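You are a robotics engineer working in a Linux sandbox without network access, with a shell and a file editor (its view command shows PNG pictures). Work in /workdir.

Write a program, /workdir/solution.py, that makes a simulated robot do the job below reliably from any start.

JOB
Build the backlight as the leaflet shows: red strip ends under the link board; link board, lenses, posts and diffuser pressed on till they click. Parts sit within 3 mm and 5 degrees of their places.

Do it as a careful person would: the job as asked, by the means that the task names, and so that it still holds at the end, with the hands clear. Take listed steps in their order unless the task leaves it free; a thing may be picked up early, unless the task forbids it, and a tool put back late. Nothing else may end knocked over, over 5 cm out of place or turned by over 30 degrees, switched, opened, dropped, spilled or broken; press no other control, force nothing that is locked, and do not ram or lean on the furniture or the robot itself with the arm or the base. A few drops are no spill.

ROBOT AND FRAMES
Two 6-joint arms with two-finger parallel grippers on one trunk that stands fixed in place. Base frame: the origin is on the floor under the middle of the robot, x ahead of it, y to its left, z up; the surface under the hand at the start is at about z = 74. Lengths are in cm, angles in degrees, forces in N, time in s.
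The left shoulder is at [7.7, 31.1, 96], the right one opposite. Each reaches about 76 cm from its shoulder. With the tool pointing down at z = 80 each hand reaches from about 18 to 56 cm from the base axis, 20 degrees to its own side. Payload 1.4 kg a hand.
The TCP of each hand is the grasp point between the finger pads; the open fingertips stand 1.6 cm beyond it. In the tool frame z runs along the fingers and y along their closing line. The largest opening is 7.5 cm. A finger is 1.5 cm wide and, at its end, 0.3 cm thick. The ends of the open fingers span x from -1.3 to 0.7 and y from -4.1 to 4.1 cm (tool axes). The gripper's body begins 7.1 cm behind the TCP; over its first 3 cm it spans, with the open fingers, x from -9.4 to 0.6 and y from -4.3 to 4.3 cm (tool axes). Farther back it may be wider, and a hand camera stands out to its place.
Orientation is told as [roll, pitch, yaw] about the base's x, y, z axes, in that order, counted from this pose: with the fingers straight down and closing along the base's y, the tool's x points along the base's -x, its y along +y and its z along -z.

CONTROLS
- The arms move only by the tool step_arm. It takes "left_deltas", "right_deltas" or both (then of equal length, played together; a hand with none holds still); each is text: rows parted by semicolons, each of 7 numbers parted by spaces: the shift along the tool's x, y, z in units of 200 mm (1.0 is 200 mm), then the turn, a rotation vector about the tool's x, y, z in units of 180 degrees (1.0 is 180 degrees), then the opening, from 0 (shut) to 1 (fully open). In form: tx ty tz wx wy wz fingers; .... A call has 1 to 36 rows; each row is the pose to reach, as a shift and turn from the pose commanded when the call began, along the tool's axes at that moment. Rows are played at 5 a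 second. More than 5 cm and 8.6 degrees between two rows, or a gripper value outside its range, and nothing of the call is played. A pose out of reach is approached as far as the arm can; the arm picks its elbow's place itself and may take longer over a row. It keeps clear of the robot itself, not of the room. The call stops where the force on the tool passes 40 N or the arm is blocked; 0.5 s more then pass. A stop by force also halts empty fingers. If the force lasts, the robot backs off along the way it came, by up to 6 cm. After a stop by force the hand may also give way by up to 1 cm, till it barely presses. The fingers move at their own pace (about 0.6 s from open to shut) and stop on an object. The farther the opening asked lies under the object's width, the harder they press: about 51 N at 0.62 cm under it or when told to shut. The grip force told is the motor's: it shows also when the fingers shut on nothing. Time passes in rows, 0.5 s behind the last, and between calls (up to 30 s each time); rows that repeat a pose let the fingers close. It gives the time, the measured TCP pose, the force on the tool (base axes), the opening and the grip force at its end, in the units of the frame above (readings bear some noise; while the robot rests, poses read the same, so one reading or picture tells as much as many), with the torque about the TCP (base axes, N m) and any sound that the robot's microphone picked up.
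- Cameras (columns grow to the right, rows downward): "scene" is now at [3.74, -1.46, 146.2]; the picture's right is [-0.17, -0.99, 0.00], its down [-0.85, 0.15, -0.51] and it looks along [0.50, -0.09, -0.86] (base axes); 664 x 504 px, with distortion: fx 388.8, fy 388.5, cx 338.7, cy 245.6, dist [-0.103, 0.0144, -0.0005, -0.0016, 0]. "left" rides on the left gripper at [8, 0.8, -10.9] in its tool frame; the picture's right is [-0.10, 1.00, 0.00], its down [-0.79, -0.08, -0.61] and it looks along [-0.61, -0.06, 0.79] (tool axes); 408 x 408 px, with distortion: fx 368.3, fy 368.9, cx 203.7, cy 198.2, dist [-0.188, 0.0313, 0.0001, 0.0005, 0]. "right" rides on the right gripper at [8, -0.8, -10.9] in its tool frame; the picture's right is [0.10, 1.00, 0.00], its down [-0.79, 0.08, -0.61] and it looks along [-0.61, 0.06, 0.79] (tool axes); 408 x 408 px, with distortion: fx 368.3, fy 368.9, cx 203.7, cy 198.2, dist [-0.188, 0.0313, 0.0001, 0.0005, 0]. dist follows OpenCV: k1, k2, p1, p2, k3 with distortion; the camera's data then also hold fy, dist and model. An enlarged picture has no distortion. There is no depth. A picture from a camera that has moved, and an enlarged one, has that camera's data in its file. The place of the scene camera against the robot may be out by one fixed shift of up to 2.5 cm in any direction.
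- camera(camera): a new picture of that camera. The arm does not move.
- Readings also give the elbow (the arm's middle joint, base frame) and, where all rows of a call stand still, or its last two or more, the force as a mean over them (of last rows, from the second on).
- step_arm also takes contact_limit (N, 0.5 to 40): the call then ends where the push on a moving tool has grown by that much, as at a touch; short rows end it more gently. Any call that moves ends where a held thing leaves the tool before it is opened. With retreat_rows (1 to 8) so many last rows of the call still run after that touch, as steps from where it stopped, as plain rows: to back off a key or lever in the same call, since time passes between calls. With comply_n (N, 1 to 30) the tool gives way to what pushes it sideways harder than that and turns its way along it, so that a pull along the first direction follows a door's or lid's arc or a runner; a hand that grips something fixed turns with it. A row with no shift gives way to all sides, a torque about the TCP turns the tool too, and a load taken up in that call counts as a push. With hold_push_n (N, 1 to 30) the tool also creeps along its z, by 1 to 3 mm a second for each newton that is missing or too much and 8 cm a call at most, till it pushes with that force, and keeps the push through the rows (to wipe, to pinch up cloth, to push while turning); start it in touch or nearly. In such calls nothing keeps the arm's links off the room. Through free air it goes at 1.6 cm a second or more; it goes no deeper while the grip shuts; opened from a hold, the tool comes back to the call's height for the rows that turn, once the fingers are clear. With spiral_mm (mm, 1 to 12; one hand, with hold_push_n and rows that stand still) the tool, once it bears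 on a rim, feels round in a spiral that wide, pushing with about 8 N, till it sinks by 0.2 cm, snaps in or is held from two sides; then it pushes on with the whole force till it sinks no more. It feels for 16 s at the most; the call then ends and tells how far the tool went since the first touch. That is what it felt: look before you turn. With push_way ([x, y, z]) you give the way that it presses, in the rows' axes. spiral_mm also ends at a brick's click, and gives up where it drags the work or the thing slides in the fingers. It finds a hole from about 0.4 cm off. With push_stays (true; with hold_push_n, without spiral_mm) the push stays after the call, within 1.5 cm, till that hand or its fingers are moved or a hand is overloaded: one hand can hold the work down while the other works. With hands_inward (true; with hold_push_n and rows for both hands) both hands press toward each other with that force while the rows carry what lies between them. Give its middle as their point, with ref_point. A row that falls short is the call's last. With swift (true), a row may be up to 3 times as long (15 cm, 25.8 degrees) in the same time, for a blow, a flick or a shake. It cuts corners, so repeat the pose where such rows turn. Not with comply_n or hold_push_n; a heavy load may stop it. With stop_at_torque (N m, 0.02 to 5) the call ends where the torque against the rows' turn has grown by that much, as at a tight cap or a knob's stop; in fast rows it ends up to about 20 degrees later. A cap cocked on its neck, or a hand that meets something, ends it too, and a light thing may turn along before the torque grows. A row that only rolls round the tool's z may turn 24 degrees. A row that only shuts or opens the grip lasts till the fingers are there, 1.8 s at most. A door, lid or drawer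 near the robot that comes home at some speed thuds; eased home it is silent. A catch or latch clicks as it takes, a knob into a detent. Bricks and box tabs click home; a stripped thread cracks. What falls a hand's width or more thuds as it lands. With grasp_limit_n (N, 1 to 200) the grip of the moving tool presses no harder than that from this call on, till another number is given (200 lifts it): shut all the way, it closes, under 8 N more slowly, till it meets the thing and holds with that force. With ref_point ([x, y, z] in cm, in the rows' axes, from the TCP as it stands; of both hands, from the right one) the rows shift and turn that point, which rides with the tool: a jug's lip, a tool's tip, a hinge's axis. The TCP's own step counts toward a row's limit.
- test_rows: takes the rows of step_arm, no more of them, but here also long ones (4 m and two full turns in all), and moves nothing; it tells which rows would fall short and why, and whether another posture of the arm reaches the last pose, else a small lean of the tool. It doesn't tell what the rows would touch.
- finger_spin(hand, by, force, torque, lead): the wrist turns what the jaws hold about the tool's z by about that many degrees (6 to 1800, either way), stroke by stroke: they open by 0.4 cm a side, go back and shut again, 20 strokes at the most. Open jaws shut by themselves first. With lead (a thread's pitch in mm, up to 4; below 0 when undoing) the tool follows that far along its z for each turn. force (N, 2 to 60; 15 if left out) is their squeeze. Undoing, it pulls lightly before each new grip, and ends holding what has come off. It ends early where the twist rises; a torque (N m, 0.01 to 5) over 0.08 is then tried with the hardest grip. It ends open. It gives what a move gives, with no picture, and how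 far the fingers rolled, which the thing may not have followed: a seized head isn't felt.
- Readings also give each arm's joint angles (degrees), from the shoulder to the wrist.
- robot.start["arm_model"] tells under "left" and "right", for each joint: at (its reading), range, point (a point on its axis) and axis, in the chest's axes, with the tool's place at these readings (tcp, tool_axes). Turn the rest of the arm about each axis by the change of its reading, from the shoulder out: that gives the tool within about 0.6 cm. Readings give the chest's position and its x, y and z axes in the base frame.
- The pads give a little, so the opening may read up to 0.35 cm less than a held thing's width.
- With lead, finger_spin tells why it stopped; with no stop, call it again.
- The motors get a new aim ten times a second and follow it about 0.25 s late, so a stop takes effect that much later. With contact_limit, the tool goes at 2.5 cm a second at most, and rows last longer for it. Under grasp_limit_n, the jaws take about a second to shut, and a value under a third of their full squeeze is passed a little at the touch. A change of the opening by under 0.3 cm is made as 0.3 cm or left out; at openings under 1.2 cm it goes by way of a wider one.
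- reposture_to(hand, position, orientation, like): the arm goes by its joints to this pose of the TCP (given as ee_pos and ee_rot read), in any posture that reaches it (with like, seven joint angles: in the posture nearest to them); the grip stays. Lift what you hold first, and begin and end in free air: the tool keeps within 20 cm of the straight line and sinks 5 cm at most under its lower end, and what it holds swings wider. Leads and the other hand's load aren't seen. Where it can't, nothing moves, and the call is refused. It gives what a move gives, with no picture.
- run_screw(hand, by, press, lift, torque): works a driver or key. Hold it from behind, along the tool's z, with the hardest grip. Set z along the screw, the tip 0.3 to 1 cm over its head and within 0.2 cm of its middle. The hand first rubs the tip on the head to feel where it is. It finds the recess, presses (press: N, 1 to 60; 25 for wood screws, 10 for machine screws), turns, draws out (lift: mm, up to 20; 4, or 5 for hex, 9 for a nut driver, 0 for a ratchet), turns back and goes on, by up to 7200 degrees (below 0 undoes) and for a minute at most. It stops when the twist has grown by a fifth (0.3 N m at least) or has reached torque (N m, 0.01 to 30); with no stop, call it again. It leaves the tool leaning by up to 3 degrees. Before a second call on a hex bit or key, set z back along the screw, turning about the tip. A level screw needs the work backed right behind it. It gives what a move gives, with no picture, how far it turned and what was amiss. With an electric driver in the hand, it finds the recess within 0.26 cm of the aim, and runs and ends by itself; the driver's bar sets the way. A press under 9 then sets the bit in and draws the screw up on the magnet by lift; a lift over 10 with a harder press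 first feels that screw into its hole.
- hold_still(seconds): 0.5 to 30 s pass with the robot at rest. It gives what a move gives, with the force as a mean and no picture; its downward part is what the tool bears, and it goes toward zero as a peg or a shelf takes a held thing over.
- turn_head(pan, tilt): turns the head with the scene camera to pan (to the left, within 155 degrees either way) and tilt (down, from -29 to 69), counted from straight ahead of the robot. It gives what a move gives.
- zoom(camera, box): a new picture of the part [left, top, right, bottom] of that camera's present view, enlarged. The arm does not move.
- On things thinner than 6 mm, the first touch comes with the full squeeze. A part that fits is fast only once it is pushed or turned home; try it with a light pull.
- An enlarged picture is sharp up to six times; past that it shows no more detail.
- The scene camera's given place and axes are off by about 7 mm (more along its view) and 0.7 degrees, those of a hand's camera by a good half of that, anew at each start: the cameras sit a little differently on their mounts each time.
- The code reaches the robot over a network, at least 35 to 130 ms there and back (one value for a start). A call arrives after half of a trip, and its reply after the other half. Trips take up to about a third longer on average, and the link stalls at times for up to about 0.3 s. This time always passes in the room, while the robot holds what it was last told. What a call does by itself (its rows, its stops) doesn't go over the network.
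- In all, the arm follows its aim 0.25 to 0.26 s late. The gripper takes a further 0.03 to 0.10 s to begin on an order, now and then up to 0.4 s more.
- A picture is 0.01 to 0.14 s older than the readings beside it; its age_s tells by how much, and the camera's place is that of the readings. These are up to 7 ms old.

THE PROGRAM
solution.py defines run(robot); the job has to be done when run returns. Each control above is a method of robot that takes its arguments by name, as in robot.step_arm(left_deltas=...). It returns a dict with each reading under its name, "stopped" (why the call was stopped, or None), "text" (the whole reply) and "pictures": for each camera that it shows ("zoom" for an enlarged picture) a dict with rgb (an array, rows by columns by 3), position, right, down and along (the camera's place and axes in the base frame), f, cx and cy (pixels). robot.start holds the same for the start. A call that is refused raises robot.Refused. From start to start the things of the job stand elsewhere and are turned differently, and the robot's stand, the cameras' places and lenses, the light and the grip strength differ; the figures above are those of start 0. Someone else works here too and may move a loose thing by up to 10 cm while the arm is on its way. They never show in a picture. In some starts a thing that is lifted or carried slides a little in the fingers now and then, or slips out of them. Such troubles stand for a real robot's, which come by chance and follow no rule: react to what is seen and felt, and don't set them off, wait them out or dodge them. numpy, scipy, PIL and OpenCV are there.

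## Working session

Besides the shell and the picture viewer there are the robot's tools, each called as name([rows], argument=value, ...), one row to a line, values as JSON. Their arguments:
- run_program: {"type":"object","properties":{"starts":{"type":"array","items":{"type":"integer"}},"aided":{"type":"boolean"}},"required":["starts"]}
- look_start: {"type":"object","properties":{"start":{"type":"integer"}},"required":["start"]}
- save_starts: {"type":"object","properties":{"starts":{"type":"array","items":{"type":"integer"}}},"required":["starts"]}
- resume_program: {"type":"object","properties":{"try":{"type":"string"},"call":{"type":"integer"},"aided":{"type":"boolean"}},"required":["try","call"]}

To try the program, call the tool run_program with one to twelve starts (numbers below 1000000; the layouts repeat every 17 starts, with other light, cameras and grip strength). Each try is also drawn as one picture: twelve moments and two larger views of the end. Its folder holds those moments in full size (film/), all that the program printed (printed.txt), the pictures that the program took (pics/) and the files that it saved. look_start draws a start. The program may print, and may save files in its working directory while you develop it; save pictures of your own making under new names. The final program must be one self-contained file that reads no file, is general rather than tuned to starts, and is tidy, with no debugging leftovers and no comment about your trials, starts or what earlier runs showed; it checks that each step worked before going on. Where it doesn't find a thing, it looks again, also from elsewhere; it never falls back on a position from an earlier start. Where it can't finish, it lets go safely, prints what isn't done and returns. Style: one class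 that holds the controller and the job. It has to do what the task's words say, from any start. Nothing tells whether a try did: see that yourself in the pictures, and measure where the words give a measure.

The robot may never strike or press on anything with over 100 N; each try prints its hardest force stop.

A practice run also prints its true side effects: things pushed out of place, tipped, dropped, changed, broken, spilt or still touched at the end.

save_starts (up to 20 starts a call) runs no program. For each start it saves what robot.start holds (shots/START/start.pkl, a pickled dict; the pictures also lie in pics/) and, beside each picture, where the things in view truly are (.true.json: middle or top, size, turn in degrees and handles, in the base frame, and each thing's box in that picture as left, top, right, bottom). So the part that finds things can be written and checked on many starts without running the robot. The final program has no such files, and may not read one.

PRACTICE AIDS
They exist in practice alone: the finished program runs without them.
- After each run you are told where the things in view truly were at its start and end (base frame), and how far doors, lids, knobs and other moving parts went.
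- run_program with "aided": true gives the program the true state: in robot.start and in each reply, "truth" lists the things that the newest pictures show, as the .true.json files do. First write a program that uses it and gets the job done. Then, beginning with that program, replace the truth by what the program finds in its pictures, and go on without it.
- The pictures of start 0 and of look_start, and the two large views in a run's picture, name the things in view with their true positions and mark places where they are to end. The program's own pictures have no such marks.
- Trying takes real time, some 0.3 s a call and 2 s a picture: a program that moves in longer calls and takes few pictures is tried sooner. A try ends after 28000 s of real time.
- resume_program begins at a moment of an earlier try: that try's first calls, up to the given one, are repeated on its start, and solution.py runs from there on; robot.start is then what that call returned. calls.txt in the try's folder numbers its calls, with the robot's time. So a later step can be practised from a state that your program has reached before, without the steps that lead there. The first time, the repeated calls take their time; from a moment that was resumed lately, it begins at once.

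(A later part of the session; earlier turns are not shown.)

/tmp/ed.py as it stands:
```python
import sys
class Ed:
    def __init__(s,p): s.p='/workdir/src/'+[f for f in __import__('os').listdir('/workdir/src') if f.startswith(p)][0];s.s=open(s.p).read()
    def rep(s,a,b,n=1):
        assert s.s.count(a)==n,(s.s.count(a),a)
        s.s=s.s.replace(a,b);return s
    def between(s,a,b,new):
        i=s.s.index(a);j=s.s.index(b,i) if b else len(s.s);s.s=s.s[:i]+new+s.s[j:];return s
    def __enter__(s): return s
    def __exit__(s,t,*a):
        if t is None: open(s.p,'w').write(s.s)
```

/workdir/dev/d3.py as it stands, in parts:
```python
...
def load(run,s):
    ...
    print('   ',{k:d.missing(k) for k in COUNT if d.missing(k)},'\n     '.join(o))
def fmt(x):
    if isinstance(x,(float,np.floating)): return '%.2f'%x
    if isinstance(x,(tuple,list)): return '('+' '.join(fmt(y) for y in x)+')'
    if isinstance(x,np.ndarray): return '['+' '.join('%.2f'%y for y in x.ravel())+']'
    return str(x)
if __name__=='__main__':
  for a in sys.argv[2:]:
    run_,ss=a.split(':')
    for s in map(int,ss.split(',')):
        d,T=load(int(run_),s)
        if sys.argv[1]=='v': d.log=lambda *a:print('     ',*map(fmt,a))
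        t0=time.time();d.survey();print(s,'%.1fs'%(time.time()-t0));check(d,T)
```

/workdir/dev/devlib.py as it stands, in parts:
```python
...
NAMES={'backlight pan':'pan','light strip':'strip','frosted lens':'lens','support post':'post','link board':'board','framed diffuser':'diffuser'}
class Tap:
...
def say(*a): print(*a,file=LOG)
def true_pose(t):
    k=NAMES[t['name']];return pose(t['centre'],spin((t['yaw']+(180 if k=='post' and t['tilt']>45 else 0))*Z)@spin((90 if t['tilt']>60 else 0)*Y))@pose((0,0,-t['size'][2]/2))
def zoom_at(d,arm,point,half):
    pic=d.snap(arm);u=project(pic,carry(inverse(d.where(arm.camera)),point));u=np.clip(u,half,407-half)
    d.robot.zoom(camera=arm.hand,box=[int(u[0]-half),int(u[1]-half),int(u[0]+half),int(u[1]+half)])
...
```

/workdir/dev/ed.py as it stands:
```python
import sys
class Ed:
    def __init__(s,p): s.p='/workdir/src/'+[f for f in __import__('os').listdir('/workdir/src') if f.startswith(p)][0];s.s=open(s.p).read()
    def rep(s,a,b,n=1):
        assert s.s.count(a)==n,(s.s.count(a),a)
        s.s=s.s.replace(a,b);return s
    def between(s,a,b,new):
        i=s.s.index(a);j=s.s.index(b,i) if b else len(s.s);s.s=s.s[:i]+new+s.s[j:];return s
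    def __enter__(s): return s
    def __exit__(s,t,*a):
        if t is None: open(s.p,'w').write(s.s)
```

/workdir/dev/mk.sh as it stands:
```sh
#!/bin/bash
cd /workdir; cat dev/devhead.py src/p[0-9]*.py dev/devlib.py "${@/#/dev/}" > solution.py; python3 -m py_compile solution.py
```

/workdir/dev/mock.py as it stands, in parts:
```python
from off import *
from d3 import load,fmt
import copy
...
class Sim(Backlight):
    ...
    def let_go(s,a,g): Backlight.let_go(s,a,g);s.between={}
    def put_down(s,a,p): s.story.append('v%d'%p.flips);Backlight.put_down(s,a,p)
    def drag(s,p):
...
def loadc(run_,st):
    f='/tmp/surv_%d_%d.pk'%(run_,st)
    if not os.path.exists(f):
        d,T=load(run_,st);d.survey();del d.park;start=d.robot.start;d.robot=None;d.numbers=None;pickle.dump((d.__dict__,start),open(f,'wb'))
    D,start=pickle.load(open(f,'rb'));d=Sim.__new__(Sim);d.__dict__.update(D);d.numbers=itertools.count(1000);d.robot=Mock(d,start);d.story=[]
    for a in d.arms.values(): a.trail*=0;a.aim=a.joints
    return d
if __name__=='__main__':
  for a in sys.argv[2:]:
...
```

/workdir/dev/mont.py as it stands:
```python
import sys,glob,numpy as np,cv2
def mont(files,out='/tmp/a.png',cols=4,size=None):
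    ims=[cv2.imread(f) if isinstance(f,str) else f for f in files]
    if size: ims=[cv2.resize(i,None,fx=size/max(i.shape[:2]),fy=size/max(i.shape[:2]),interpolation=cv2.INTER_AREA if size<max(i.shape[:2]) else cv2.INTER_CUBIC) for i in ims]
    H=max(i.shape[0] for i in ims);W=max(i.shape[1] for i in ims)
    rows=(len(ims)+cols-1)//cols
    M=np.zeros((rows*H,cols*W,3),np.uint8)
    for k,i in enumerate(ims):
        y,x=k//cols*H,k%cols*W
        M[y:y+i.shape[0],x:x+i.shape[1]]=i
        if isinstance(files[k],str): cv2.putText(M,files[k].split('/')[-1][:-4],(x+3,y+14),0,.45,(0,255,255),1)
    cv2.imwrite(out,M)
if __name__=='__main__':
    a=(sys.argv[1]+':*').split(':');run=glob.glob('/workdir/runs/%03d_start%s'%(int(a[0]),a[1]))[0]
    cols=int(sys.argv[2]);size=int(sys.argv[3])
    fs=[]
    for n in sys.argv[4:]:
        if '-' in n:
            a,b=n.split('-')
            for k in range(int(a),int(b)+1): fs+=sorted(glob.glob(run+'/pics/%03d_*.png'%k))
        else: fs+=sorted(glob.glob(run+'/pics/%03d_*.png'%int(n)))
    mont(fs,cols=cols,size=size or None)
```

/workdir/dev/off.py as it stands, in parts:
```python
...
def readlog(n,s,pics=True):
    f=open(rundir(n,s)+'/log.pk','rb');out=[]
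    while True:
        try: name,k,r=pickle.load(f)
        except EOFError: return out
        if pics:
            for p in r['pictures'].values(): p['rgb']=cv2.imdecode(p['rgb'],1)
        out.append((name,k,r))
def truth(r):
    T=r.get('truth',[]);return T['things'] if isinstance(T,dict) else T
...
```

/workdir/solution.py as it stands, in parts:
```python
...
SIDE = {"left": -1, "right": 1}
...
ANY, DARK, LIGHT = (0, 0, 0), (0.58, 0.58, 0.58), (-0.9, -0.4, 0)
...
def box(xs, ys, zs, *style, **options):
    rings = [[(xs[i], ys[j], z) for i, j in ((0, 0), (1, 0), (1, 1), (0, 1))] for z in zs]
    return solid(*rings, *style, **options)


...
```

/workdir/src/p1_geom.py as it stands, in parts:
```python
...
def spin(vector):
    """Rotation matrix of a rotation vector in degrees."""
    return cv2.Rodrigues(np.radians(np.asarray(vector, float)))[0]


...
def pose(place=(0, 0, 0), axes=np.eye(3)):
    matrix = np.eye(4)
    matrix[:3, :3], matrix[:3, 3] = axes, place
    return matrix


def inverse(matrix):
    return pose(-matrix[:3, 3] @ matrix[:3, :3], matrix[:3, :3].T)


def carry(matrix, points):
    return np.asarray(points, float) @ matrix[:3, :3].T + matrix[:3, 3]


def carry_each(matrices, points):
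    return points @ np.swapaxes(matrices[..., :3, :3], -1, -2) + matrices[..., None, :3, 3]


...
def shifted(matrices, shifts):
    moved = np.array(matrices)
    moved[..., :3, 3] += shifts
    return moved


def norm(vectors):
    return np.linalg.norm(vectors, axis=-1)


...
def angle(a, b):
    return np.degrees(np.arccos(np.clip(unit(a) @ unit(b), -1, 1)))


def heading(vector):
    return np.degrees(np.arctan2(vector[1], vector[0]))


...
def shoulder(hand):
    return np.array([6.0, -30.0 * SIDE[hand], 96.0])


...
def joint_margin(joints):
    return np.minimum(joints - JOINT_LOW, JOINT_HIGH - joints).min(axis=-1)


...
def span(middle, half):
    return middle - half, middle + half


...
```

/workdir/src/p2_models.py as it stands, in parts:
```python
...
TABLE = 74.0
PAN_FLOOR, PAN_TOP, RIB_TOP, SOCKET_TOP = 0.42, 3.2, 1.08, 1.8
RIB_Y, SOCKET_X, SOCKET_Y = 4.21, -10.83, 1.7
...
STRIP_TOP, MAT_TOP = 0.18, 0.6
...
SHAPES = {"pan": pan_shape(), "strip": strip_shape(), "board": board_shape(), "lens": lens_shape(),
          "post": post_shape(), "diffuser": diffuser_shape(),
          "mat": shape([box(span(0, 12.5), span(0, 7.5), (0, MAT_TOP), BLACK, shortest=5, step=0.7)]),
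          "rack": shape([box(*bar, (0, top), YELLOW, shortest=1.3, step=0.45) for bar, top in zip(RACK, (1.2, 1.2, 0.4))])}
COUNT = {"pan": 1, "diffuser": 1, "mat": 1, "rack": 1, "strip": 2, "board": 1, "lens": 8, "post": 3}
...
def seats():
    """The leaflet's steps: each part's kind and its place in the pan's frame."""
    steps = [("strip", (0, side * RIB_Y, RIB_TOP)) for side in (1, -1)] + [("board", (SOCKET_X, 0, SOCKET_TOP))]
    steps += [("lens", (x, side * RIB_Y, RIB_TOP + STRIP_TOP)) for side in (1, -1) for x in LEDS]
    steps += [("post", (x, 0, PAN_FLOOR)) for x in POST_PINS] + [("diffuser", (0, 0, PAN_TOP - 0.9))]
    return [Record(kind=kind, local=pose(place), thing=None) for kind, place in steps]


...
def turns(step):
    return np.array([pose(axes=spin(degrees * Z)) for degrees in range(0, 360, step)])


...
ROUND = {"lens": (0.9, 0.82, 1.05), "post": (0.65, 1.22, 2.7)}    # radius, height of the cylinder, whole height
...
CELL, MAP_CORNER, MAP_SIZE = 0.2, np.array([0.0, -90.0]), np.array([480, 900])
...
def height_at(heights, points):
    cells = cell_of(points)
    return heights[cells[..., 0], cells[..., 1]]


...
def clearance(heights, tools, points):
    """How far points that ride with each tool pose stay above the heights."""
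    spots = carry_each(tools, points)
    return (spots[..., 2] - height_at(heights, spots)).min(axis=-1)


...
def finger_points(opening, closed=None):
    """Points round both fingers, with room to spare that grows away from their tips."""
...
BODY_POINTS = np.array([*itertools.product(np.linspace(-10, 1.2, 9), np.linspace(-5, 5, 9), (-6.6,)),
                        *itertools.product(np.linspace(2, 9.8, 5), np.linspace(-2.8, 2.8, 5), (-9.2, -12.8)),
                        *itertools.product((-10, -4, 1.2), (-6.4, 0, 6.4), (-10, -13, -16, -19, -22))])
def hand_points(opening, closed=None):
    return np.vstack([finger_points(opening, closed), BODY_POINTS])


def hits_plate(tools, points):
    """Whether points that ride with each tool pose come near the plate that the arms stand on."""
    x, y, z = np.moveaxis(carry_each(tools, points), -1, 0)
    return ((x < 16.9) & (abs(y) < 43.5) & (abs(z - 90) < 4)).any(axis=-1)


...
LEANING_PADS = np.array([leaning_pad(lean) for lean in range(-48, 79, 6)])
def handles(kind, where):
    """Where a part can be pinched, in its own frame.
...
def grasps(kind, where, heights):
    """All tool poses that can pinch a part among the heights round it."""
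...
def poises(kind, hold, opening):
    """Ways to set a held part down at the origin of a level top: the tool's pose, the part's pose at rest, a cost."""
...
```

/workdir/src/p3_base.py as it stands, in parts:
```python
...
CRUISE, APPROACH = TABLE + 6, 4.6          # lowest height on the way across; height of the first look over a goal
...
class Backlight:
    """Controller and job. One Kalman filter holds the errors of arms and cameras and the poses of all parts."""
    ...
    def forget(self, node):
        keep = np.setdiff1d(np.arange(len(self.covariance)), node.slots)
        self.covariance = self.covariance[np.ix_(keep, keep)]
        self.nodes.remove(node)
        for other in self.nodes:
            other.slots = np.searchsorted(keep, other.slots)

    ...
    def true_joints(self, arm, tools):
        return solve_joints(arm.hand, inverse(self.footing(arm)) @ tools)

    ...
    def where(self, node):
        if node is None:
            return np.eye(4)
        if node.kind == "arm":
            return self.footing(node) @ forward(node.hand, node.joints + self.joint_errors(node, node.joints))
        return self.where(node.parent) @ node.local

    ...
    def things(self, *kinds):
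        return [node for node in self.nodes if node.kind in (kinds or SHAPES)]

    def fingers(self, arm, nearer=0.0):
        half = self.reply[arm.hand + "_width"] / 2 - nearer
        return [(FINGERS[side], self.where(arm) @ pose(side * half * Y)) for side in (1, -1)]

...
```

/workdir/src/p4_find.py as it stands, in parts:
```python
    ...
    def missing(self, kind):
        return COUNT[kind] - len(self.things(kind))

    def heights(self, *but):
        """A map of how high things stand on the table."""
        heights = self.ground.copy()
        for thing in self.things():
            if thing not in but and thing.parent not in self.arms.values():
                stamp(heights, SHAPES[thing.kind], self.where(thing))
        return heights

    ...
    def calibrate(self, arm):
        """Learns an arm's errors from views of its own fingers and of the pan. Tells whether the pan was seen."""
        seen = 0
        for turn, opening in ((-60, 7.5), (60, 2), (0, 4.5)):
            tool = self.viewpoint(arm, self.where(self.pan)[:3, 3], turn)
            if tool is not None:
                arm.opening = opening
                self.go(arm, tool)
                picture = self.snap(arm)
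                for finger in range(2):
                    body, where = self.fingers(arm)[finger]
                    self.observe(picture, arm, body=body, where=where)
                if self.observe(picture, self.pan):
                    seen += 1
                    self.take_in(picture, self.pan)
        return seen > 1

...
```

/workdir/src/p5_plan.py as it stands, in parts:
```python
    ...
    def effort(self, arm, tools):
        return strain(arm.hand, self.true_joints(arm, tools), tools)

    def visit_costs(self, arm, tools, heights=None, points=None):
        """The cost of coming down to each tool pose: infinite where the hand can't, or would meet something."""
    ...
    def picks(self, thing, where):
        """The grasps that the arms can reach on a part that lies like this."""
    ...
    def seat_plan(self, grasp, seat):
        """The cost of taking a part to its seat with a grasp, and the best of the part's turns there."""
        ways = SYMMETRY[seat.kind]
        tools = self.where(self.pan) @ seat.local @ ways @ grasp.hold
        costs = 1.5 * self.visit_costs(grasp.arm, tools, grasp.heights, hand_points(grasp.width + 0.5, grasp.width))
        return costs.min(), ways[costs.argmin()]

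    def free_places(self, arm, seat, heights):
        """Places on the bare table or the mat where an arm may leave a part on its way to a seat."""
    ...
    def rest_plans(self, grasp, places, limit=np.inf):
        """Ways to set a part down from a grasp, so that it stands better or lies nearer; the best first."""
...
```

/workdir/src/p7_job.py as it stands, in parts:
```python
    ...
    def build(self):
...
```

View /tmp/a.png

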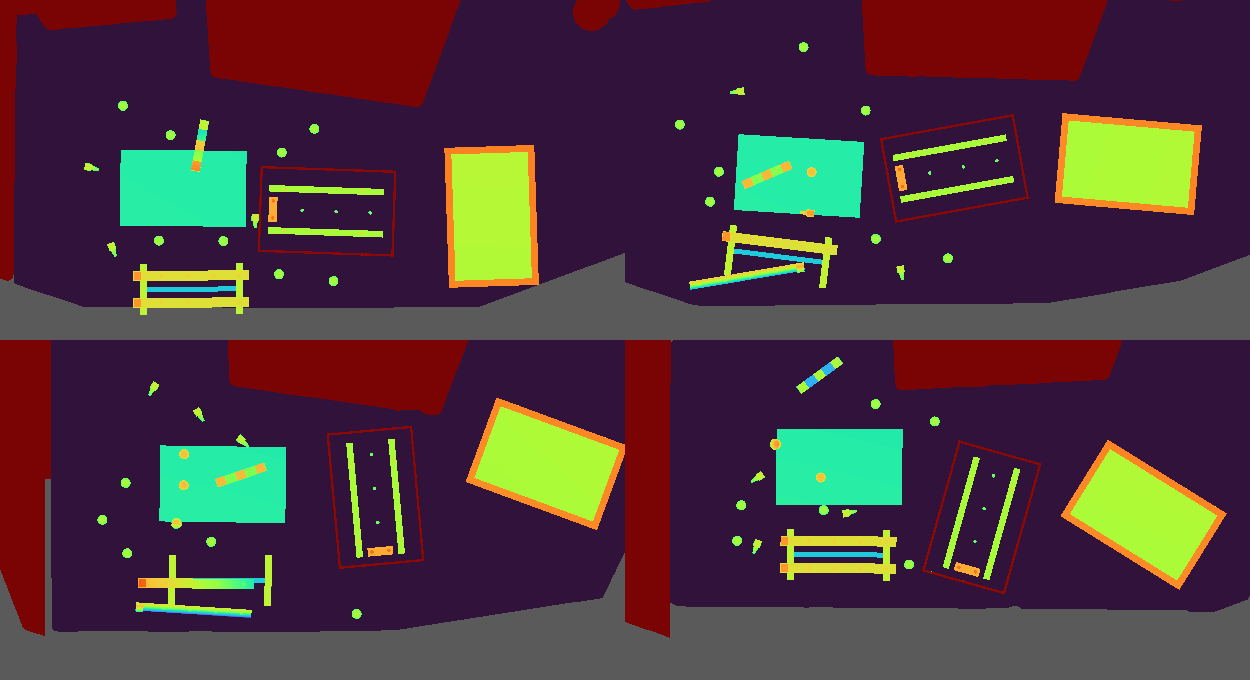

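```bash
cd /workdir/dev && cat > m1.py <<'E'
from mock import *
for a in sys.argv[1:]:
    r,s,kind,i=a.split(':');d=loadc(int(r),int(s));t=d.things(kind)[int(i)];W=d.where(t);H=d.heights(t)
    G=grasps(kind,W,H);print(a,W[:3,3],len(G),{w:sum(g.width==w for g in G) for w in {g.width for g in G}})
    if not G: continue
    T=W@np.array([g.hold for g in G])
    for h,arm in d.arms.items():
        J=d.true_joints(arm,T);m=joint_margin(J);e=d.effort(arm,T);v=d.visit_costs(arm,T)
        pl=hits_plate(T,BODY_POINTS)|hits_plate(shifted(T,APPROACH*Z),BODY_POINTS)
        print(' ',h,'margin ok',(m>1.5).sum(),'effort',np.isfinite(e).sum(),'noplate',(~pl).sum(),'both',(np.isfinite(e)&~pl).sum(),'visit',np.isfinite(v).sum())
        for k in np.argsort(-m+100*pl)[:3]: print('     ',G[k].width,T[k][:3,3],'z',T[k][:3,2],'J',J[k],'m %.1f'%m[k],pl[k],v[k])
E
python3 m1.py 9:5:strip:1 8:7:strip:1 8:8:strip:1 9:0:board:0
```

```text
9:5:strip:1 [19.38 16.63 75.21] 423 {1.8: 330, 1.28: 93}
  left margin ok 251 effort 251 noplate 7 both 2 visit 2
      1.28 [19.64 27.39 77.07] z [-0.59 -0.   -0.81] J [  5.39  40.88 123.94  51.22  86.69   4.62] m 36.8 False 3.022956491316736
      1.28 [19.99 27.39 77.07] z [-0.59 -0.   -0.81] J [  5.32  41.27 123.    51.77  86.73   4.56] m 36.2 False 3.0276142386254956
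      1.8 [19.41 10.45 76.5 ] z [-0.    0.21 -0.98] J [ 63.71  31.44 122.63  36.86  95.1  -25.53] m 51.1 True inf
  right margin ok 93 effort 84 noplate 7 both 0 visit 0
      1.28 [19.64 27.39 77.07] z [-0.59 -0.   -0.81] J [64.82 90.93 13.76 92.72 57.79 59.44] m -4.7 False inf
      1.28 [19.99 27.39 77.07] z [-0.59 -0.   -0.81] J [64.54 90.94 13.76 92.89 57.87 59.12] m -4.9 False inf
      1.28 [19.95 27.39 77.12] z [-0.67 -0.   -0.74] J [  69.16   86.82   13.76   97.46   51.22 -117.55] m -9.5 False inf
8:7:strip:1 [24.75 30.5  74.75] 70 {1.28: 70}
  left margin ok 37 effort 37 noplate 13 both 0 visit 0
      1.28 [26.25 19.84 76.85] z [-0.19 -0.03 -0.98] J [  28.23   13.35  144.22   31.45   83.04 -142.69] m -24.7 False inf
      1.28 [25.88 19.78 76.36] z [-0.29 -0.05 -0.95] J [  26.05   17.66  140.22   36.37   79.96 -145.57] m -27.6 False inf
      1.28 [26.13 19.82 76.6 ] z [-0.29 -0.05 -0.95] J [  25.68   17.5   139.57   37.25   80.05 -145.94] m -27.9 False inf
  right margin ok 40 effort 17 noplate 13 both 0 visit 0
      1.28 [26.25 19.84 76.85] z [-0.19 -0.03 -0.98] J [  68.83   84.1    13.76   88.03   80.25 -121.3 ] m -3.3 False inf
      1.28 [25.88 19.78 76.36] z [-0.29 -0.05 -0.95] J [  67.54   84.8    13.76   90.89   75.35 -123.31] m -5.3 False inf
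      1.28 [26.13 19.82 76.6 ] z [-0.29 -0.05 -0.95] J [  67.31   84.56   13.76   91.18   75.39 -123.55] m -5.5 False inf
8:8:strip:1 [25.92 16.18 74.53] 68 {1.28: 68}
  left margin ok 20 effort 20 noplate 15 both 0 visit 0
      1.28 [25.8  26.97 76.19] z [-0.19  0.02 -0.98] J [   9.22   10.76  150.68   29.77   89.18 -174.57] m -56.6 False inf
      1.28 [26.06 26.95 76.43] z [-0.19  0.02 -0.98] J [   9.15   10.57  149.95   30.7    89.2  -174.63] m -56.6 False inf
      1.28 [26.32 26.93 76.67] z [-0.19  0.02 -0.98] J [   9.08   10.4   149.21   31.62   89.21 -174.7 ] m -56.7 False inf
  right margin ok 0 effort 0 noplate 15 both 0 visit 0
      1.28 [26.42 26.93 76.28] z [-0.49  0.04 -0.87] J [  66.42   86.05   13.76   90.72   62.56 -112.5 ] m -3.2 False inf
      1.28 [26.32 26.93 76.37] z [-0.39  0.03 -0.92] J [  68.06   85.5    13.76   88.14   67.9  -109.71] m -3.2 False inf
      1.28 [26.2  26.94 76.41] z [-0.3   0.02 -0.96] J [  69.79   85.19   13.76   85.83   73.41 -107.22] m -3.2 False inf
9:0:board:0 [72.87 15.98 74.  ] 328 {1.6: 65, 1.72: 263}
  left margin ok 0 effort 0 noplate 328 both 0 visit 0
      1.6 [72.93 15.89 75.8 ] z [-0.06  0.08 -0.99] J [ 15.11  87.39  13.76  83.44  93.75 -38.65] m -3.2 False inf
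      1.6 [72.88 15.96 75.75] z [ 0. -0. -1.] J [ 14.21  86.88  13.76  79.26  89.99 -39.71] m -3.2 False inf
      1.6 [72.83 16.03 75.81] z [ 0.06 -0.08 -0.99] J [ 13.25  86.45  13.76  75.14  86.08 -40.51] m -3.2 False inf
  right margin ok 0 effort 0 noplate 328 both 0 visit 0
      1.6 [72.93 15.89 75.8 ] z [-0.06  0.08 -0.99] J [30.16 87.64 13.76 79.16 84.1  84.04] m -3.2 False inf
      1.6 [72.88 15.96 75.75] z [ 0. -0. -1.] J [31.42 87.27 13.76 78.92 90.07 85.33] m -3.2 False inf
      1.6 [72.83 16.03 75.81] z [ 0.06 -0.08 -0.99] J [32.71 86.95 13.76 78.88 96.06 86.61] m -3.2 False inf
```

```bash
cd /workdir/dev && python3 - <<'E'
from ed import Ed
with Ed('p2') as e:
    e.rep('''    x, y, z = np.moveaxis(carry_each(tools, points), -1, 0)
    return ((x < 16.9) & (abs(y) < 43.5) & (abs(z - 90) < 4)).any(axis=-1)''','''    x, y, z = np.moveaxis(carry_each(tools, points), -1, 0)
    spare = np.where((points[:, 0] > 1.5) & (points[:, 2] < -9), 0.8, 2.3)    # the camera may come nearer than the rest
    return ((x < 14.6 + spare) & (abs(y) < 43.5) & (abs(z - 89.7) < 2 + spare)).any(axis=-1)''')
E
cat > m2.py <<'E'
from mock import *
for a in sys.argv[1:]:
    r,s,kind,i=a.split(':');d=loadc(int(r),int(s));t=d.things(kind)[int(i)];W=d.where(t)
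    for o in d.things(kind):
        if o is not t and kind=='strip': d.forget(o)
    seat=[x for x in d.seats if x.kind==kind][-1]
    P=d.picks(t,W);print(a,len(P))
    for g in sorted(P,key=lambda g:g.effort)[:3]:
        pl=d.free_places(g.arm,seat,g.heights);po=poises(kind,g.hold,g.width+.8)
        print('  ',g.arm.hand,fmt(g.effort),g.width,(W@g.hold)[:3,2],'seat',d.seat_plan(g,seat)[0],'poises',fmt([p.cost for p in po]),'rests',len(d.rest_plans(g,pl)))
        for p in po[:2]:
            tools,rests=pl.poses@p.tool,pl.poses@p.rest;e=d.effort(g.arm,tools);room=height_at(pl.room,carry_each(rests,SHAPES[kind].points[::4])).min(axis=1)>1
            print('       eff',np.isfinite(e).sum(),'room',room.sum(),'both',(room&np.isfinite(e)).sum(),np.isfinite(d.visit_costs(g.arm,tools[room],g.heights,hand_points(g.width+.8))).sum())
E
python3 m2.py 9:5:strip:1 8:7:strip:1 8:8:strip:1
```

```text
9:5:strip:1 6
   left 10.17 1.28 [-0.5  -0.   -0.86] seat inf poises (0.00 0.61 0.61 1.31 2.08 2.94 3.86 4.84 5.89) rests 0
       eff 331 room 13 both 0 0
       eff 305 room 13 both 0 0
   left 11.03 1.28 [-0.59 -0.   -0.81] seat inf poises (0.00 0.61 1.31 2.08 2.94 3.86 4.84 5.89) rests 0
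       eff 305 room 13 both 0 0
       eff 332 room 13 both 0 0
   left 11.56 1.28 [-0.5  -0.   -0.86] seat inf poises (0.00 0.61 0.61 1.31 2.08 2.94 3.86 4.84 5.89) rests 0
       eff 331 room 13 both 0 0
       eff 306 room 13 both 0 0
8:7:strip:1 4
   left 8.46 1.28 [-0.09 -0.02 -1.  ] seat inf poises (1.31 2.08 2.94 3.86 4.84 5.89) rests 0
       eff 185 room 53 both 9 0
       eff 230 room 53 both 10 0
   left 9.84 1.28 [ 0.01  0.   -1.  ] seat inf poises (0.61 1.31 2.08 2.94 3.86 4.84 5.89) rests 0
       eff 171 room 53 both 11 0
       eff 219 room 53 both 12 0
   left 9.85 1.28 [-0.09 -0.02 -1.  ] seat inf poises (1.31 2.08 2.94 3.86 4.84 5.89) rests 0
       eff 184 room 53 both 10 0
       eff 223 room 53 both 10 0
8:8:strip:1 4
   left 8.39 1.28 [ 0.01  0.   -1.  ] seat inf poises (0.61 1.31 2.08 2.94 3.86 4.84 5.89) rests 20
       eff 202 room 50 both 0 0
       eff 237 room 50 both 1 1
   left 8.40 1.28 [-0.09  0.01 -1.  ] seat inf poises (1.31 2.08 2.94 3.86 4.84 5.89) rests 19
       eff 208 room 50 both 0 0
       eff 243 room 50 both 2 1
   left 9.78 1.28 [ 0.01  0.   -1.  ] seat inf poises (0.61 1.31 2.08 2.94 3.86 4.84 5.89) rests 18
       eff 204 room 50 both 0 0
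       eff 235 room 50 both 1 0
```

```bash
cd /workdir/dev && python3 - <<'E'
from ed import Ed
with Ed('p2') as e:
    e.rep('''    solids = [box(span(SOCKET_X, 0.75), span(0, 2.45), (PAN_FLOOR, SOCKET_TOP), DARK)]
''','''    solids = [box(span(0, 13.4), span(0, 8.4), (0, PAN_FLOOR)),
              box(span(SOCKET_X, 0.75), span(0, 2.45), (PAN_FLOOR, SOCKET_TOP), DARK)]
''')
    e.rep('''def settle(body''','''def beds(kind, places, heights):
    """How high a part would lie at each place, lengthwise along its x; infinite where it would not lie safely."""
    width, length = np.sort(abs(SHAPES[kind].corners[:, :2]).max(axis=0)) + 1.4
    xs = np.arange(-length, length, CELL if kind == "strip" else 0.6)
    under = np.array([height_at(heights, carry_each(places, xs[:, None] * X + y * Y))
                      for y in np.linspace(-width, width, int(2 * width) + 1)])
    level = under.max(axis=(0, 2))
    borne = under > level[:, None] - 0.08
    if kind == "strip":    # it may bridge two edges
        safe = np.all([borne[..., abs(xs - end) < 3].any(axis=2) for end in (-7.3, 7.3)], axis=(0, 1))
    else:
        safe = borne.all(axis=(0, 2)) & (abs(abs(level - TABLE - MAT_TOP / 2) - MAT_TOP / 2) < 0.1)
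    return np.where(safe & (level < TABLE + PAN_TOP + 0.2), level, np.inf)


def settle(body''')
    e.rep('''                origin = pose((-middle[0], -middle[1], -lowest))
''','''                lengthwise = heading(rest[:3, int(kind == "board")])
                origin = pose(axes=spin(-lengthwise * Z)) @ pose((-middle[0], -middle[1], -lowest))
''')
    e.rep('''"""Ways to set a held part down at the origin of a level top: the tool's''','''"""Ways to set a held part down at the origin, lengthwise along x: the tool's''')
with Ed('p5') as e:
    e.between('    def free_places','    def best_grasp','''    def free_places(self, seat, heights):
        """Places where a part may be left on its way to a seat, with a cost for each."""
        heights = np.where(self.bare, heights, TABLE + 20)
        edges = cv2.morphologyEx(heights, cv2.MORPH_GRADIENT, np.ones((3, 3), np.uint8)) > 0.2
        room = cv2.distanceTransform(np.uint8(~edges), cv2.DIST_L2, 3) * CELL
        spots = MAP_CORNER + 10 * CELL * np.argwhere(self.bare[::10, ::10])
        goal = carry(self.where(self.pan), seat.local[:3, 3])
        next_hand = min(SIDE, key=lambda hand: norm(shoulder(hand) - goal))
        costs = ((norm(spots - shoulder(next_hand)[:2]) - 38) / 9) ** 2 + np.maximum(30 - spots[:, 0], 0)
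        costs += 10 / np.clip(height_at(room, spots), 1, 6) if seat.kind in ROUND else 1
        best = np.argsort(costs)[:800]
        places = shifted(np.tile(turns(30), (len(best), 1, 1)), np.repeat(np.c_[spots[best], 0 * best], 12, axis=0))
        places[:, 2, 3] = beds(seat.kind, places, heights)
        safe = np.isfinite(places[:, 2, 3])
        return Record(poses=places[safe], costs=np.repeat(costs[best], 12)[safe])

    def rest_plans(self, grasp, places, limit=np.inf):
        """Ways to set a part down from a grasp, so that it stands better or lies nearer; the best first."""
        options = []
        for poise in poises(grasp.thing.kind, grasp.hold, grasp.width + 0.8)[:6]:
            if poise.cost > limit:
                break
            tools, rests = places.poses @ poise.tool, places.poses @ poise.rest
            best = np.argsort(places.costs + self.visit_costs(grasp.arm, tools))[:150]
            costs = self.visit_costs(grasp.arm, tools[best], grasp.heights, hand_points(grasp.width + 0.8))
            options += [Record(tool=tools[k], rest=rests[k], flips=poise.flips, cost=cost + poise.cost + places.costs[k])
                        for k, cost in zip(best, costs) if np.isfinite(cost)]
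        return sorted(options, key=lambda option: option.cost)

''')
    e.rep('''                key = grasp.arm.hand, grasp.thing.number
                places[key] = places.get(key) or self.free_places(grasp.arm, seat, grasp.heights)
''','''                key = grasp.thing.number
                places[key] = places.get(key) or self.free_places(seat, grasp.heights)
''')
    e.rep('self.free_places(grasp.arm, seat, grasp.heights)','self.free_places(seat, grasp.heights)')
E
sed -i "s/s.story.append('v%d'%p.flips)/s.story.append('v%d@%.1f'%(p.flips,carry(p.rest,SHAPES[a.grasp.thing.kind].corners)[:,2].min()-74))/" mock.py
cat > mockall.sh <<'E'
cd /workdir/dev; python3 mock.py q 8:1,7,8,12 9:15 > /tmp/r1.txt 2>&1 & python3 mock.py q 9:0,3,5,9,10,13 > /tmp/r2.txt 2>&1; wait; cat /tmp/r1.txt /tmp/r2.txt | sed -E 's/(<[^>]*> )\1+/\1.. /g' | cut -c1-${1:-420}
E
bash mockall.sh
```

```text
1 cpu 14 t 663 calls 314 pics 155 sL9 | sL10 v0@3.2 sL-19 | bR11 v0@0.0 bR1 | lL0 | lL0 | lL1 | lR2 | lL1 | lL1 | lL2 | lL2 | pL3 v0@0.0 pR0 | pL4 v0@0.0 pR0 | pL3 v0@0.0 pR1 | dR1 | <done> 4 ['tall left [61.31 24.57 81.91]']
7 cpu 21 t 670 calls 324 pics 161 sR4 | sL8 v0@3.2 sL-19 | bL1 | lR0 | lR0 | lR3 | lR3 | lL0 | lL1 | lL2 | lL4 | pL4 v0@0.0 pR1 | pR0 v1@0.0 pR3 v0@0.0 pR0 | pL6 v1@0.0 pL3 v0@0.0 pR0 | dR1 | <done> 3 ['tall left [63.49 11.29 81.67]']
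8 cpu 74 t 778 calls 375 pics 179 sL1 v0@0.0 sR2t | sL8 v0@3.2 sR-19 | bL2 | lR0 | lR1 | lR7 | lR4 | lL0 v0@0.0 lR0 | lL0 v0@0.0 lR0 | lL0 v0@0.0 lR0 | lL1 v0@0.0 lR1 | pL5 v0@0.0 pR0 | pL4 v0@0.0 pR0 | pR5 v0@0.0 pR0 | dR1 | <done> 2 ['tall right [ 56.46 -31.25  82.16]']
12 cpu 19 t 656 calls 309 pics 165 sL2 | sL4 | bL2 | lL1 | lL1 | lL1 | lL2 | lL2 | lL3 | DRAG lL4 | DRAG lL4 | pL4 v0@0.0 pL0 | pL3 v0@0.0 pR0 | pL1 v1@0.0 pR4 v0@0.0 pR0 | dR0 | <done> 1 ['tall left [68.56 23.41 81.91]']
15 cpu 19 t 640 calls 313 pics 155 sR2 | sR1 | bL5 v0@0.0 bR0 | lR0 | lR0 | lR1 | lR2 | lR2 | lR3 | lR3 | lL2 | pL4 v0@0.0 pR0 | pL4 v0@0.0 pR0 | pL0 v1@0.0 pR4 v0@0.0 pR0 | dR4 | <done> 4 ['tall right [ 50.06 -43.86  83.82]']
0 cpu 22 t 653 calls 308 pics 157 sL2 | sL4 | DRAG bL8 | lR0 | lL1 | lR3 | lR3 | lL1 | lL2 | lL4 | lL4 v0@0.0 lR0 | pL4 v0@0.0 pR0 | pL4 v0@0.0 pR0 | pR5 v0@0.0 pR0 | dR1 | <done> 0 []
3 cpu 29 t 685 calls 326 pics 161 sR2 | sR12 | bR2 | lR2 | lR2 | lL3 | lR3 | lL1 | lL1 | lL1 | lL2 | pL0 v1@0.0 pR4 v0@0.0 pR0 | pL0 v1@0.0 pR4 v0@0.0 pR0 | pL1 v1@0.0 pR5 v0@0.0 pR0 | dR1 | <done> 0 []
5 cpu 19 t 578 calls 293 pics 195 sL1 | sL10 v0@3.2 sL-19 | bL1 | lR0 | lR0 | lR1 | lR1 | lL0 | lL0 | lR1 | lL1 | pL4 v0@0.0 pL0 | pL0 v1@0.0 pR3 v1@0.0 pR3 v0@0.0 pR0 | <no post can be reached> .. <gave up on the post> 0 []
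9 cpu 21 t 735 calls 349 pics 175 sR1 | sL1t v0@1.2 sR1 | bR1 | lR0 | lR1 | lR1 | lR1 | lL2 | lR3 | lR4 | lL4 v0@0.0 lR0 | pL5 v0@0.0 pR0 | pR2 v1@0.0 pR1 v0@0.0 pR0 | DRAG pL11 v1@0.0 pR3 v0@0.0 pR0 | dR1 | <done> 0 []
10 cpu 28 t 767 calls 359 pics 183 sL2 | sL1 v0@0.0 sR2t | bL2 | lR0 | lR2 | lL2 | lR3 | lL2 | lL3 | lL0 v0@0.0 lR0 | DRAG lL5 v0@0.0 lR0 | pR3 v0@0.0 pR0 | pL3 v0@0.0 pR0 | DRAG pL5 v1@0.0 pR4 v0@0.0 pR0 | dR0 | <done> 0 []
13 cpu 26 t 716 calls 339 pics 177 sR1 | sR1 | bR1 | lR0 | lR1 | lR2 | lL1 | lR2 | lL1 v0@0.0 lR0 | lL3 | lL3 | pL3 v0@0.0 pR0 | DRAG pR3 v1@0.0 pR2 v0@0.0 pR0 | DRAG pR9 v1@0.0 pR3 v0@0.0 pR0 | dR1 | <done> 0 []
```

```bash
cd /workdir/dev && cat > m3.py <<'E'
from mock import *
d=loadc(9,5)
t=min(d.things('post'),key=lambda t:norm(d.where(t)[:2,3]-(37,6)));W=d.where(t);H=d.heights(t);print(W)
m=carry(W,SHAPES['post'].middle);print(m,carry(inverse(d.where(d.pan)),m),carry(inverse(d.where(d.things('mat')[0])),m))
print(np.array([height_at(H,m+y*Y)-74 for y in np.arange(-2,2.1,.2)]))
for point,line,up,width,slack,cost in handles('post',W):
    tools=np.concatenate([W@pose(point,np.array([np.cross(way,up),way,up]).T)@LEANING_PADS for way in (line,-line)])
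    print(width,slack);print(clearance(H,tools,finger_points(width+.45,width)));print(clearance(H,tools,BODY_POINTS))
E
python3 m3.py; python3 - <<'E'
import json
for t in json.load(open('/workdir/shots/5/pics/000_scene.true.json'))['things']:
    if 'post' in t['name'] or 'pan' in t['name']: print(t['name'],t['centre'],t['yaw'],t['tilt'])
E
```

```text
[[-0.   -0.   -1.   37.  ]
 [-0.13 -0.99  0.    3.85]
 [-0.99  0.13  0.   74.65]
 [ 0.    0.    0.    1.  ]]
[35.9   3.86 74.65] [-14.3   -2.24   0.65] [-14.48   6.18   0.65]
[0.42 0.42 0.42 0.42 0.42 3.2  3.2  0.   0.   0.   0.   0.   0.   0.   0.   0.   0.   0.   0.   0.   0.6 ]
1.3 0.18
[-3.03 -3.03 -3.03 -3.03 -3.03 -3.03 -3.03 -3.03 -3.03 -3.03 -3.03 -3.03 -3.03 -3.03 -3.03 -3.03 -3.03 -3.03 -3.04 -3.04 -3.04 -3.04 -3.03 -3.03 -3.03 -3.03 -3.03 -3.03 -3.03 -3.03 -3.03 -3.03 -3.03
 -3.03 -3.03 -3.03 -3.03 -3.03 -3.03 -3.03 -3.04 -3.04 -3.04 -3.04]
[-2.8  -1.49 -0.18  1.12  2.4   3.64  4.82  4.57  6.22  6.47  4.88  4.61  4.25  3.71  3.29  2.08  0.6  -0.88 -2.35 -3.79 -5.78 -7.12 -2.52 -1.42 -0.33  0.73  1.74  2.7   3.31  4.28  5.17  5.66  6.05
  6.22  5.12  3.75  2.33  0.88 -0.6  -2.08 -3.55 -4.99 -6.39 -7.92]
2.7 0.1
[-3.03 -2.77 -2.57 -2.64 -2.71 -2.67 -2.78 -2.9  -3.03 -2.73 -2.36 -2.39 -2.42 -2.46 -2.51 -2.56 -2.62 -2.43 -2.54 -2.66 -2.78 -2.9  -3.03 -2.86 -2.83 -2.74 -2.64 -2.82 -2.79 -2.76 -2.73 -2.91 -2.79
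 -2.67 -2.55 -2.45 -2.34 -2.25 -2.16 -2.09 -2.02 -1.97 -1.92 -2.66]
[-2.01 -0.7   0.61  1.92  3.19  4.43  5.61  6.72  5.17  7.85  5.17  5.47  5.64  4.54  2.46  1.   -0.47 -1.95 -3.42 -4.2  -5.6  -6.94 -2.48 -1.17  0.14  1.44  2.72  3.96  5.14  5.16  6.57  5.36  7.45
  5.9   5.71  4.35  2.93  1.47 -0.   -1.48 -2.95 -4.39 -5.79 -7.13]
backlight pan [38.2, -7.8, 75.6] -91.0 0
support post [30.0, 34.8, 74.6] 22.0 90
support post [36.1, 6.5, 74.6] -88.0 90
support post [46.3, 39.3, 74.6] 77.0 90
```

```bash
cd /workdir/dev && python3 - <<'E'
from ed import Ed
with Ed('p2') as e:
    e.between('        for extra, squeeze in','            tools = tools[~fits]','''        for extra, aside, squeeze in ((1.4, 0, 0), (0.8, 0, 1), (0.45, 0, 3), (0.6, 0.3, 6), (0.6, -0.3, 6)):
            moved = shifted(tools, aside * where[:3, :3] @ np.cross(line, up))
            rises = np.maximum(0.02 - clearance(heights, moved, finger_points(width + extra, width)), 0)
            fits = rises <= slack
            found += [Record(hold=inverse(where) @ shifted(tool, rise * Z), width=width, opening=width + extra,
                             cost=cost + squeeze + 3 * rise + 6 * slant, thin=rise > 0.25)
                      for tool, rise in zip(moved[fits], rises[fits])]
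''')
E
python3 mock.py q 9:5 | sed -E 's/(<[^>]*> )\1+/\1.. /g'
```

```text
5 cpu 24 t 671 calls 336 pics 167 sL1 | sL10 v0@3.2 sL-19 | bL1 | lR0 | lR0 | lR1 | lR1 | lL0 | lL0 | lR1 | lL1 | pL4 v0@0.0 pL0 | pL0 v1@0.0 pR3 v1@0.0 pR3 v0@0.0 pR0 | pR12 v1@0.0 pR3 v0@0.0 pR0 | dR0 | <done> 0 []
```

```bash
cd /workdir && df -h . | tail -1; du -sh runs; ls -la runs/010_start13 | head -20; ls runs/010_start13/pics | wc -l; du -sh runs/010_start13/pics; cd dev; python3 - <<'E'
from off import *
L=readlog(10,13,False)
from collections import Counter
print(Counter((n,tuple(r['pictures'])) for n,k,r in L))
print([k for k in L[5][2]])
print([e[2].get('truth') and len(truth(e[2])) for e in L[:30]])
E
```

```text
/dev/vda        252G  2.3G   79G   3% /
582M	runs
total 19268
drwxr-xr-x  4 agent agent     4096 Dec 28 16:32 .
drwxr-xr-x 29 agent agent     4096 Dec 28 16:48 ..
-rw-r--r--  1 agent agent     3790 Jan  1  1970 calls.txt
-rw-r--r--  1 agent agent    20717 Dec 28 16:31 dev.txt
drwxr-xr-x  2 agent agent     4096 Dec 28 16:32 film
-rw-r--r--  1 agent agent  1296861 Jan  1  1970 film.png
-rw-r--r--  1 agent agent 18325540 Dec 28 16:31 log.pk
drwxr-xr-x  2 agent agent     4096 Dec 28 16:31 pics
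-rw-r--r--  1 agent agent        0 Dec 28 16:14 printed.txt
-rw-r--r--  1 agent agent    53174 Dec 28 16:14 solution.py
172
17M	runs/010_start13/pics
Counter({('step_arm', ()): 118, ('zoom', ('zoom',)): 52, ('camera', ('right',)): 27, ('camera', ('left',)): 3, ('start', ('scene', 'right', 'left')): 1, ('turn_head', ()): 1, ('camera', ('scene',)): 1})
['stopped', 'text', 'time_s', 'left_ee_pos', 'left_ee_rot', 'left_ft_force', 'left_moment', 'left_width', 'left_gripper_force', 'left_joint angles', 'left_elbow', 'right_ee_pos', 'right_ee_rot', 'right_ft_force', 'right_moment', 'right_width', 'right_gripper_force', 'right_joint angles', 'right_elbow', "left joints allow a turn about the tool's z of", 'chest position', 'chest axes', 'head pan, tilt', 'truth', 'pictures']
[16, 16, 16, 16, 16, 16, 16, 16, 16, 16, 16, 16, 16, 16, 16, 16, 16, 16, 16, 16, 16, 16, 16, 16, 16, 16, 16, 16, 16, 16]
```

```bash
cd /workdir/dev && cp devlib.py devlib_old.py && python3 - <<'E'
s=open('devlib.py').read()
i=s.index('def zoom_at')
s=s[:i]+'''def fmt(x):
    if isinstance(x,(float,np.floating)): return '%.2f'%x
    if isinstance(x,(tuple,list)): return '('+' '.join(fmt(y) for y in x)+')'
    if isinstance(x,np.ndarray): return '['+' '.join('%.2f'%y for y in x.ravel())+']'
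    return str(x)
class TimeUp(Exception): pass
class Dev(Backlight):
    limit=1300;stop_after=None
    def log(s,*a):
        if a[0] not in('guess','blot','peak') or s.robot.n>12: say(s.robot.n,'%.0f'%s.reply['time_s'],*map(fmt,a))
    def note(s,t): s.log('NOTE',str(t))
    def call(s,c,**k):
        if s.reply['time_s']>s.limit: raise TimeUp()
        r=Backlight.call(s,c,**k)
        if r.get('heard'): s.log('HEARD',r['heard'])
        return r
    def tru(s,thing):
        """true and estimated middle, in the pan's frame"""
        T=[t for t in s.robot.truth if NAMES.get(t['name'])==thing.kind];P=[t for t in s.robot.truth if 'pan' in t['name']]
        if P: s.tp=true_pose(P[0])
        if not T or not hasattr(s,'tp') or not s.pan: return ''
        c=SHAPES[thing.kind].corners;m=carry(s.tp@inverse(s.where(s.pan))@s.where(thing),(c.min(0)+c.max(0))/2)
        t=min(T,key=lambda t:norm(m-t['centre']))
        return 'err %s tilt %.0f/%d'%(fmt(m-t['centre']),angle(s.where(thing)[:3,2],Z),t['tilt'])
    def check_hold(s,arm,pic):
        r=Backlight.check_hold(s,arm,pic);s.log('  true',s.tru(arm.grasp.thing));return r
    def survey(s):
        r=Backlight.survey(s);s.log('SURVEY moved',r,{k:s.missing(k) for k in COUNT if s.missing(k)});return r
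    def observe(s,picture,node,doubt=0,least=0.62,**finger):
        s.last=None;r=Backlight.observe(s,picture,node,doubt,least,**finger);f=s.last
        if r is False or (r and f.surprise>12 and least>0): s.log('   obs',r,node.kind,node.number,s.where(node)[:3,3],f.share,f.count,'s%.0f'%f.surprise)
        return r
    def compare(s,*a,**k): s.last=Backlight.compare(s,*a,**k);return s.last
    def grip(s,arm,o,rows=4):
        if o==0 and getattr(s,'target',None) is not None and s.target in s.nodes: s.log('  target',s.tru(s.target))
        return Backlight.grip(s,arm,o,rows)
    def pick(s,g): s.target=g.thing;Backlight.pick(s,g);s.target=None
    def drag(s,p): s.log('DRAG',p.thing.kind,p.arm.hand,s.where(p.thing)[:3,3],p.way,p.cost);Backlight.drag(s,p)
    def press_on(s,spot): s.log('PRESS',spot);return Backlight.press_on(s,spot)
    def fill(s,seat):
        s.log('==== SEAT',s.seats.index(seat),seat.kind);Backlight.fill(s,seat)
def run(robot):
    d=Dev(Tap(robot))
    try: d.build()
    except TimeUp: d.log('TIME UP')
    except Exception: say(traceback.format_exc());print(traceback.format_exc()[-300:])
    print('filled',sum(x.thing is not None for x in d.seats),'t',d.reply['time_s'])
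'''
open('devlib.py','w').write(s)
s=open('d3.py').read();i=s.index('def fmt');j=s.index("if __name__");open('d3.py','w').write(s[:i]+s[j:])
from ed import Ed
with Ed('p4') as e:
    e.rep('''                for finger in range(2):
                    body, where = self.fingers(arm)[finger]
                    self.observe(picture, arm, body=body, where=where)
''','''                for finger in range(2):
                    body, where = self.fingers(arm)[finger]
                    self.observe(picture, arm, body=body, where=where)
''')
E
sed -i 's/from d3 import load,fmt/from d3 import load/' mock.py; bash mk.sh; python3 mock.py q 9:13 | cut -c1-100
```

```text
13 cpu 27 t 716 calls 339 pics 177 sR1 | sR1 | bR1 | lR0 | lR1 | lR2 | lL1 | lR2 | lL1 v0@0.0 lR0 | 
```

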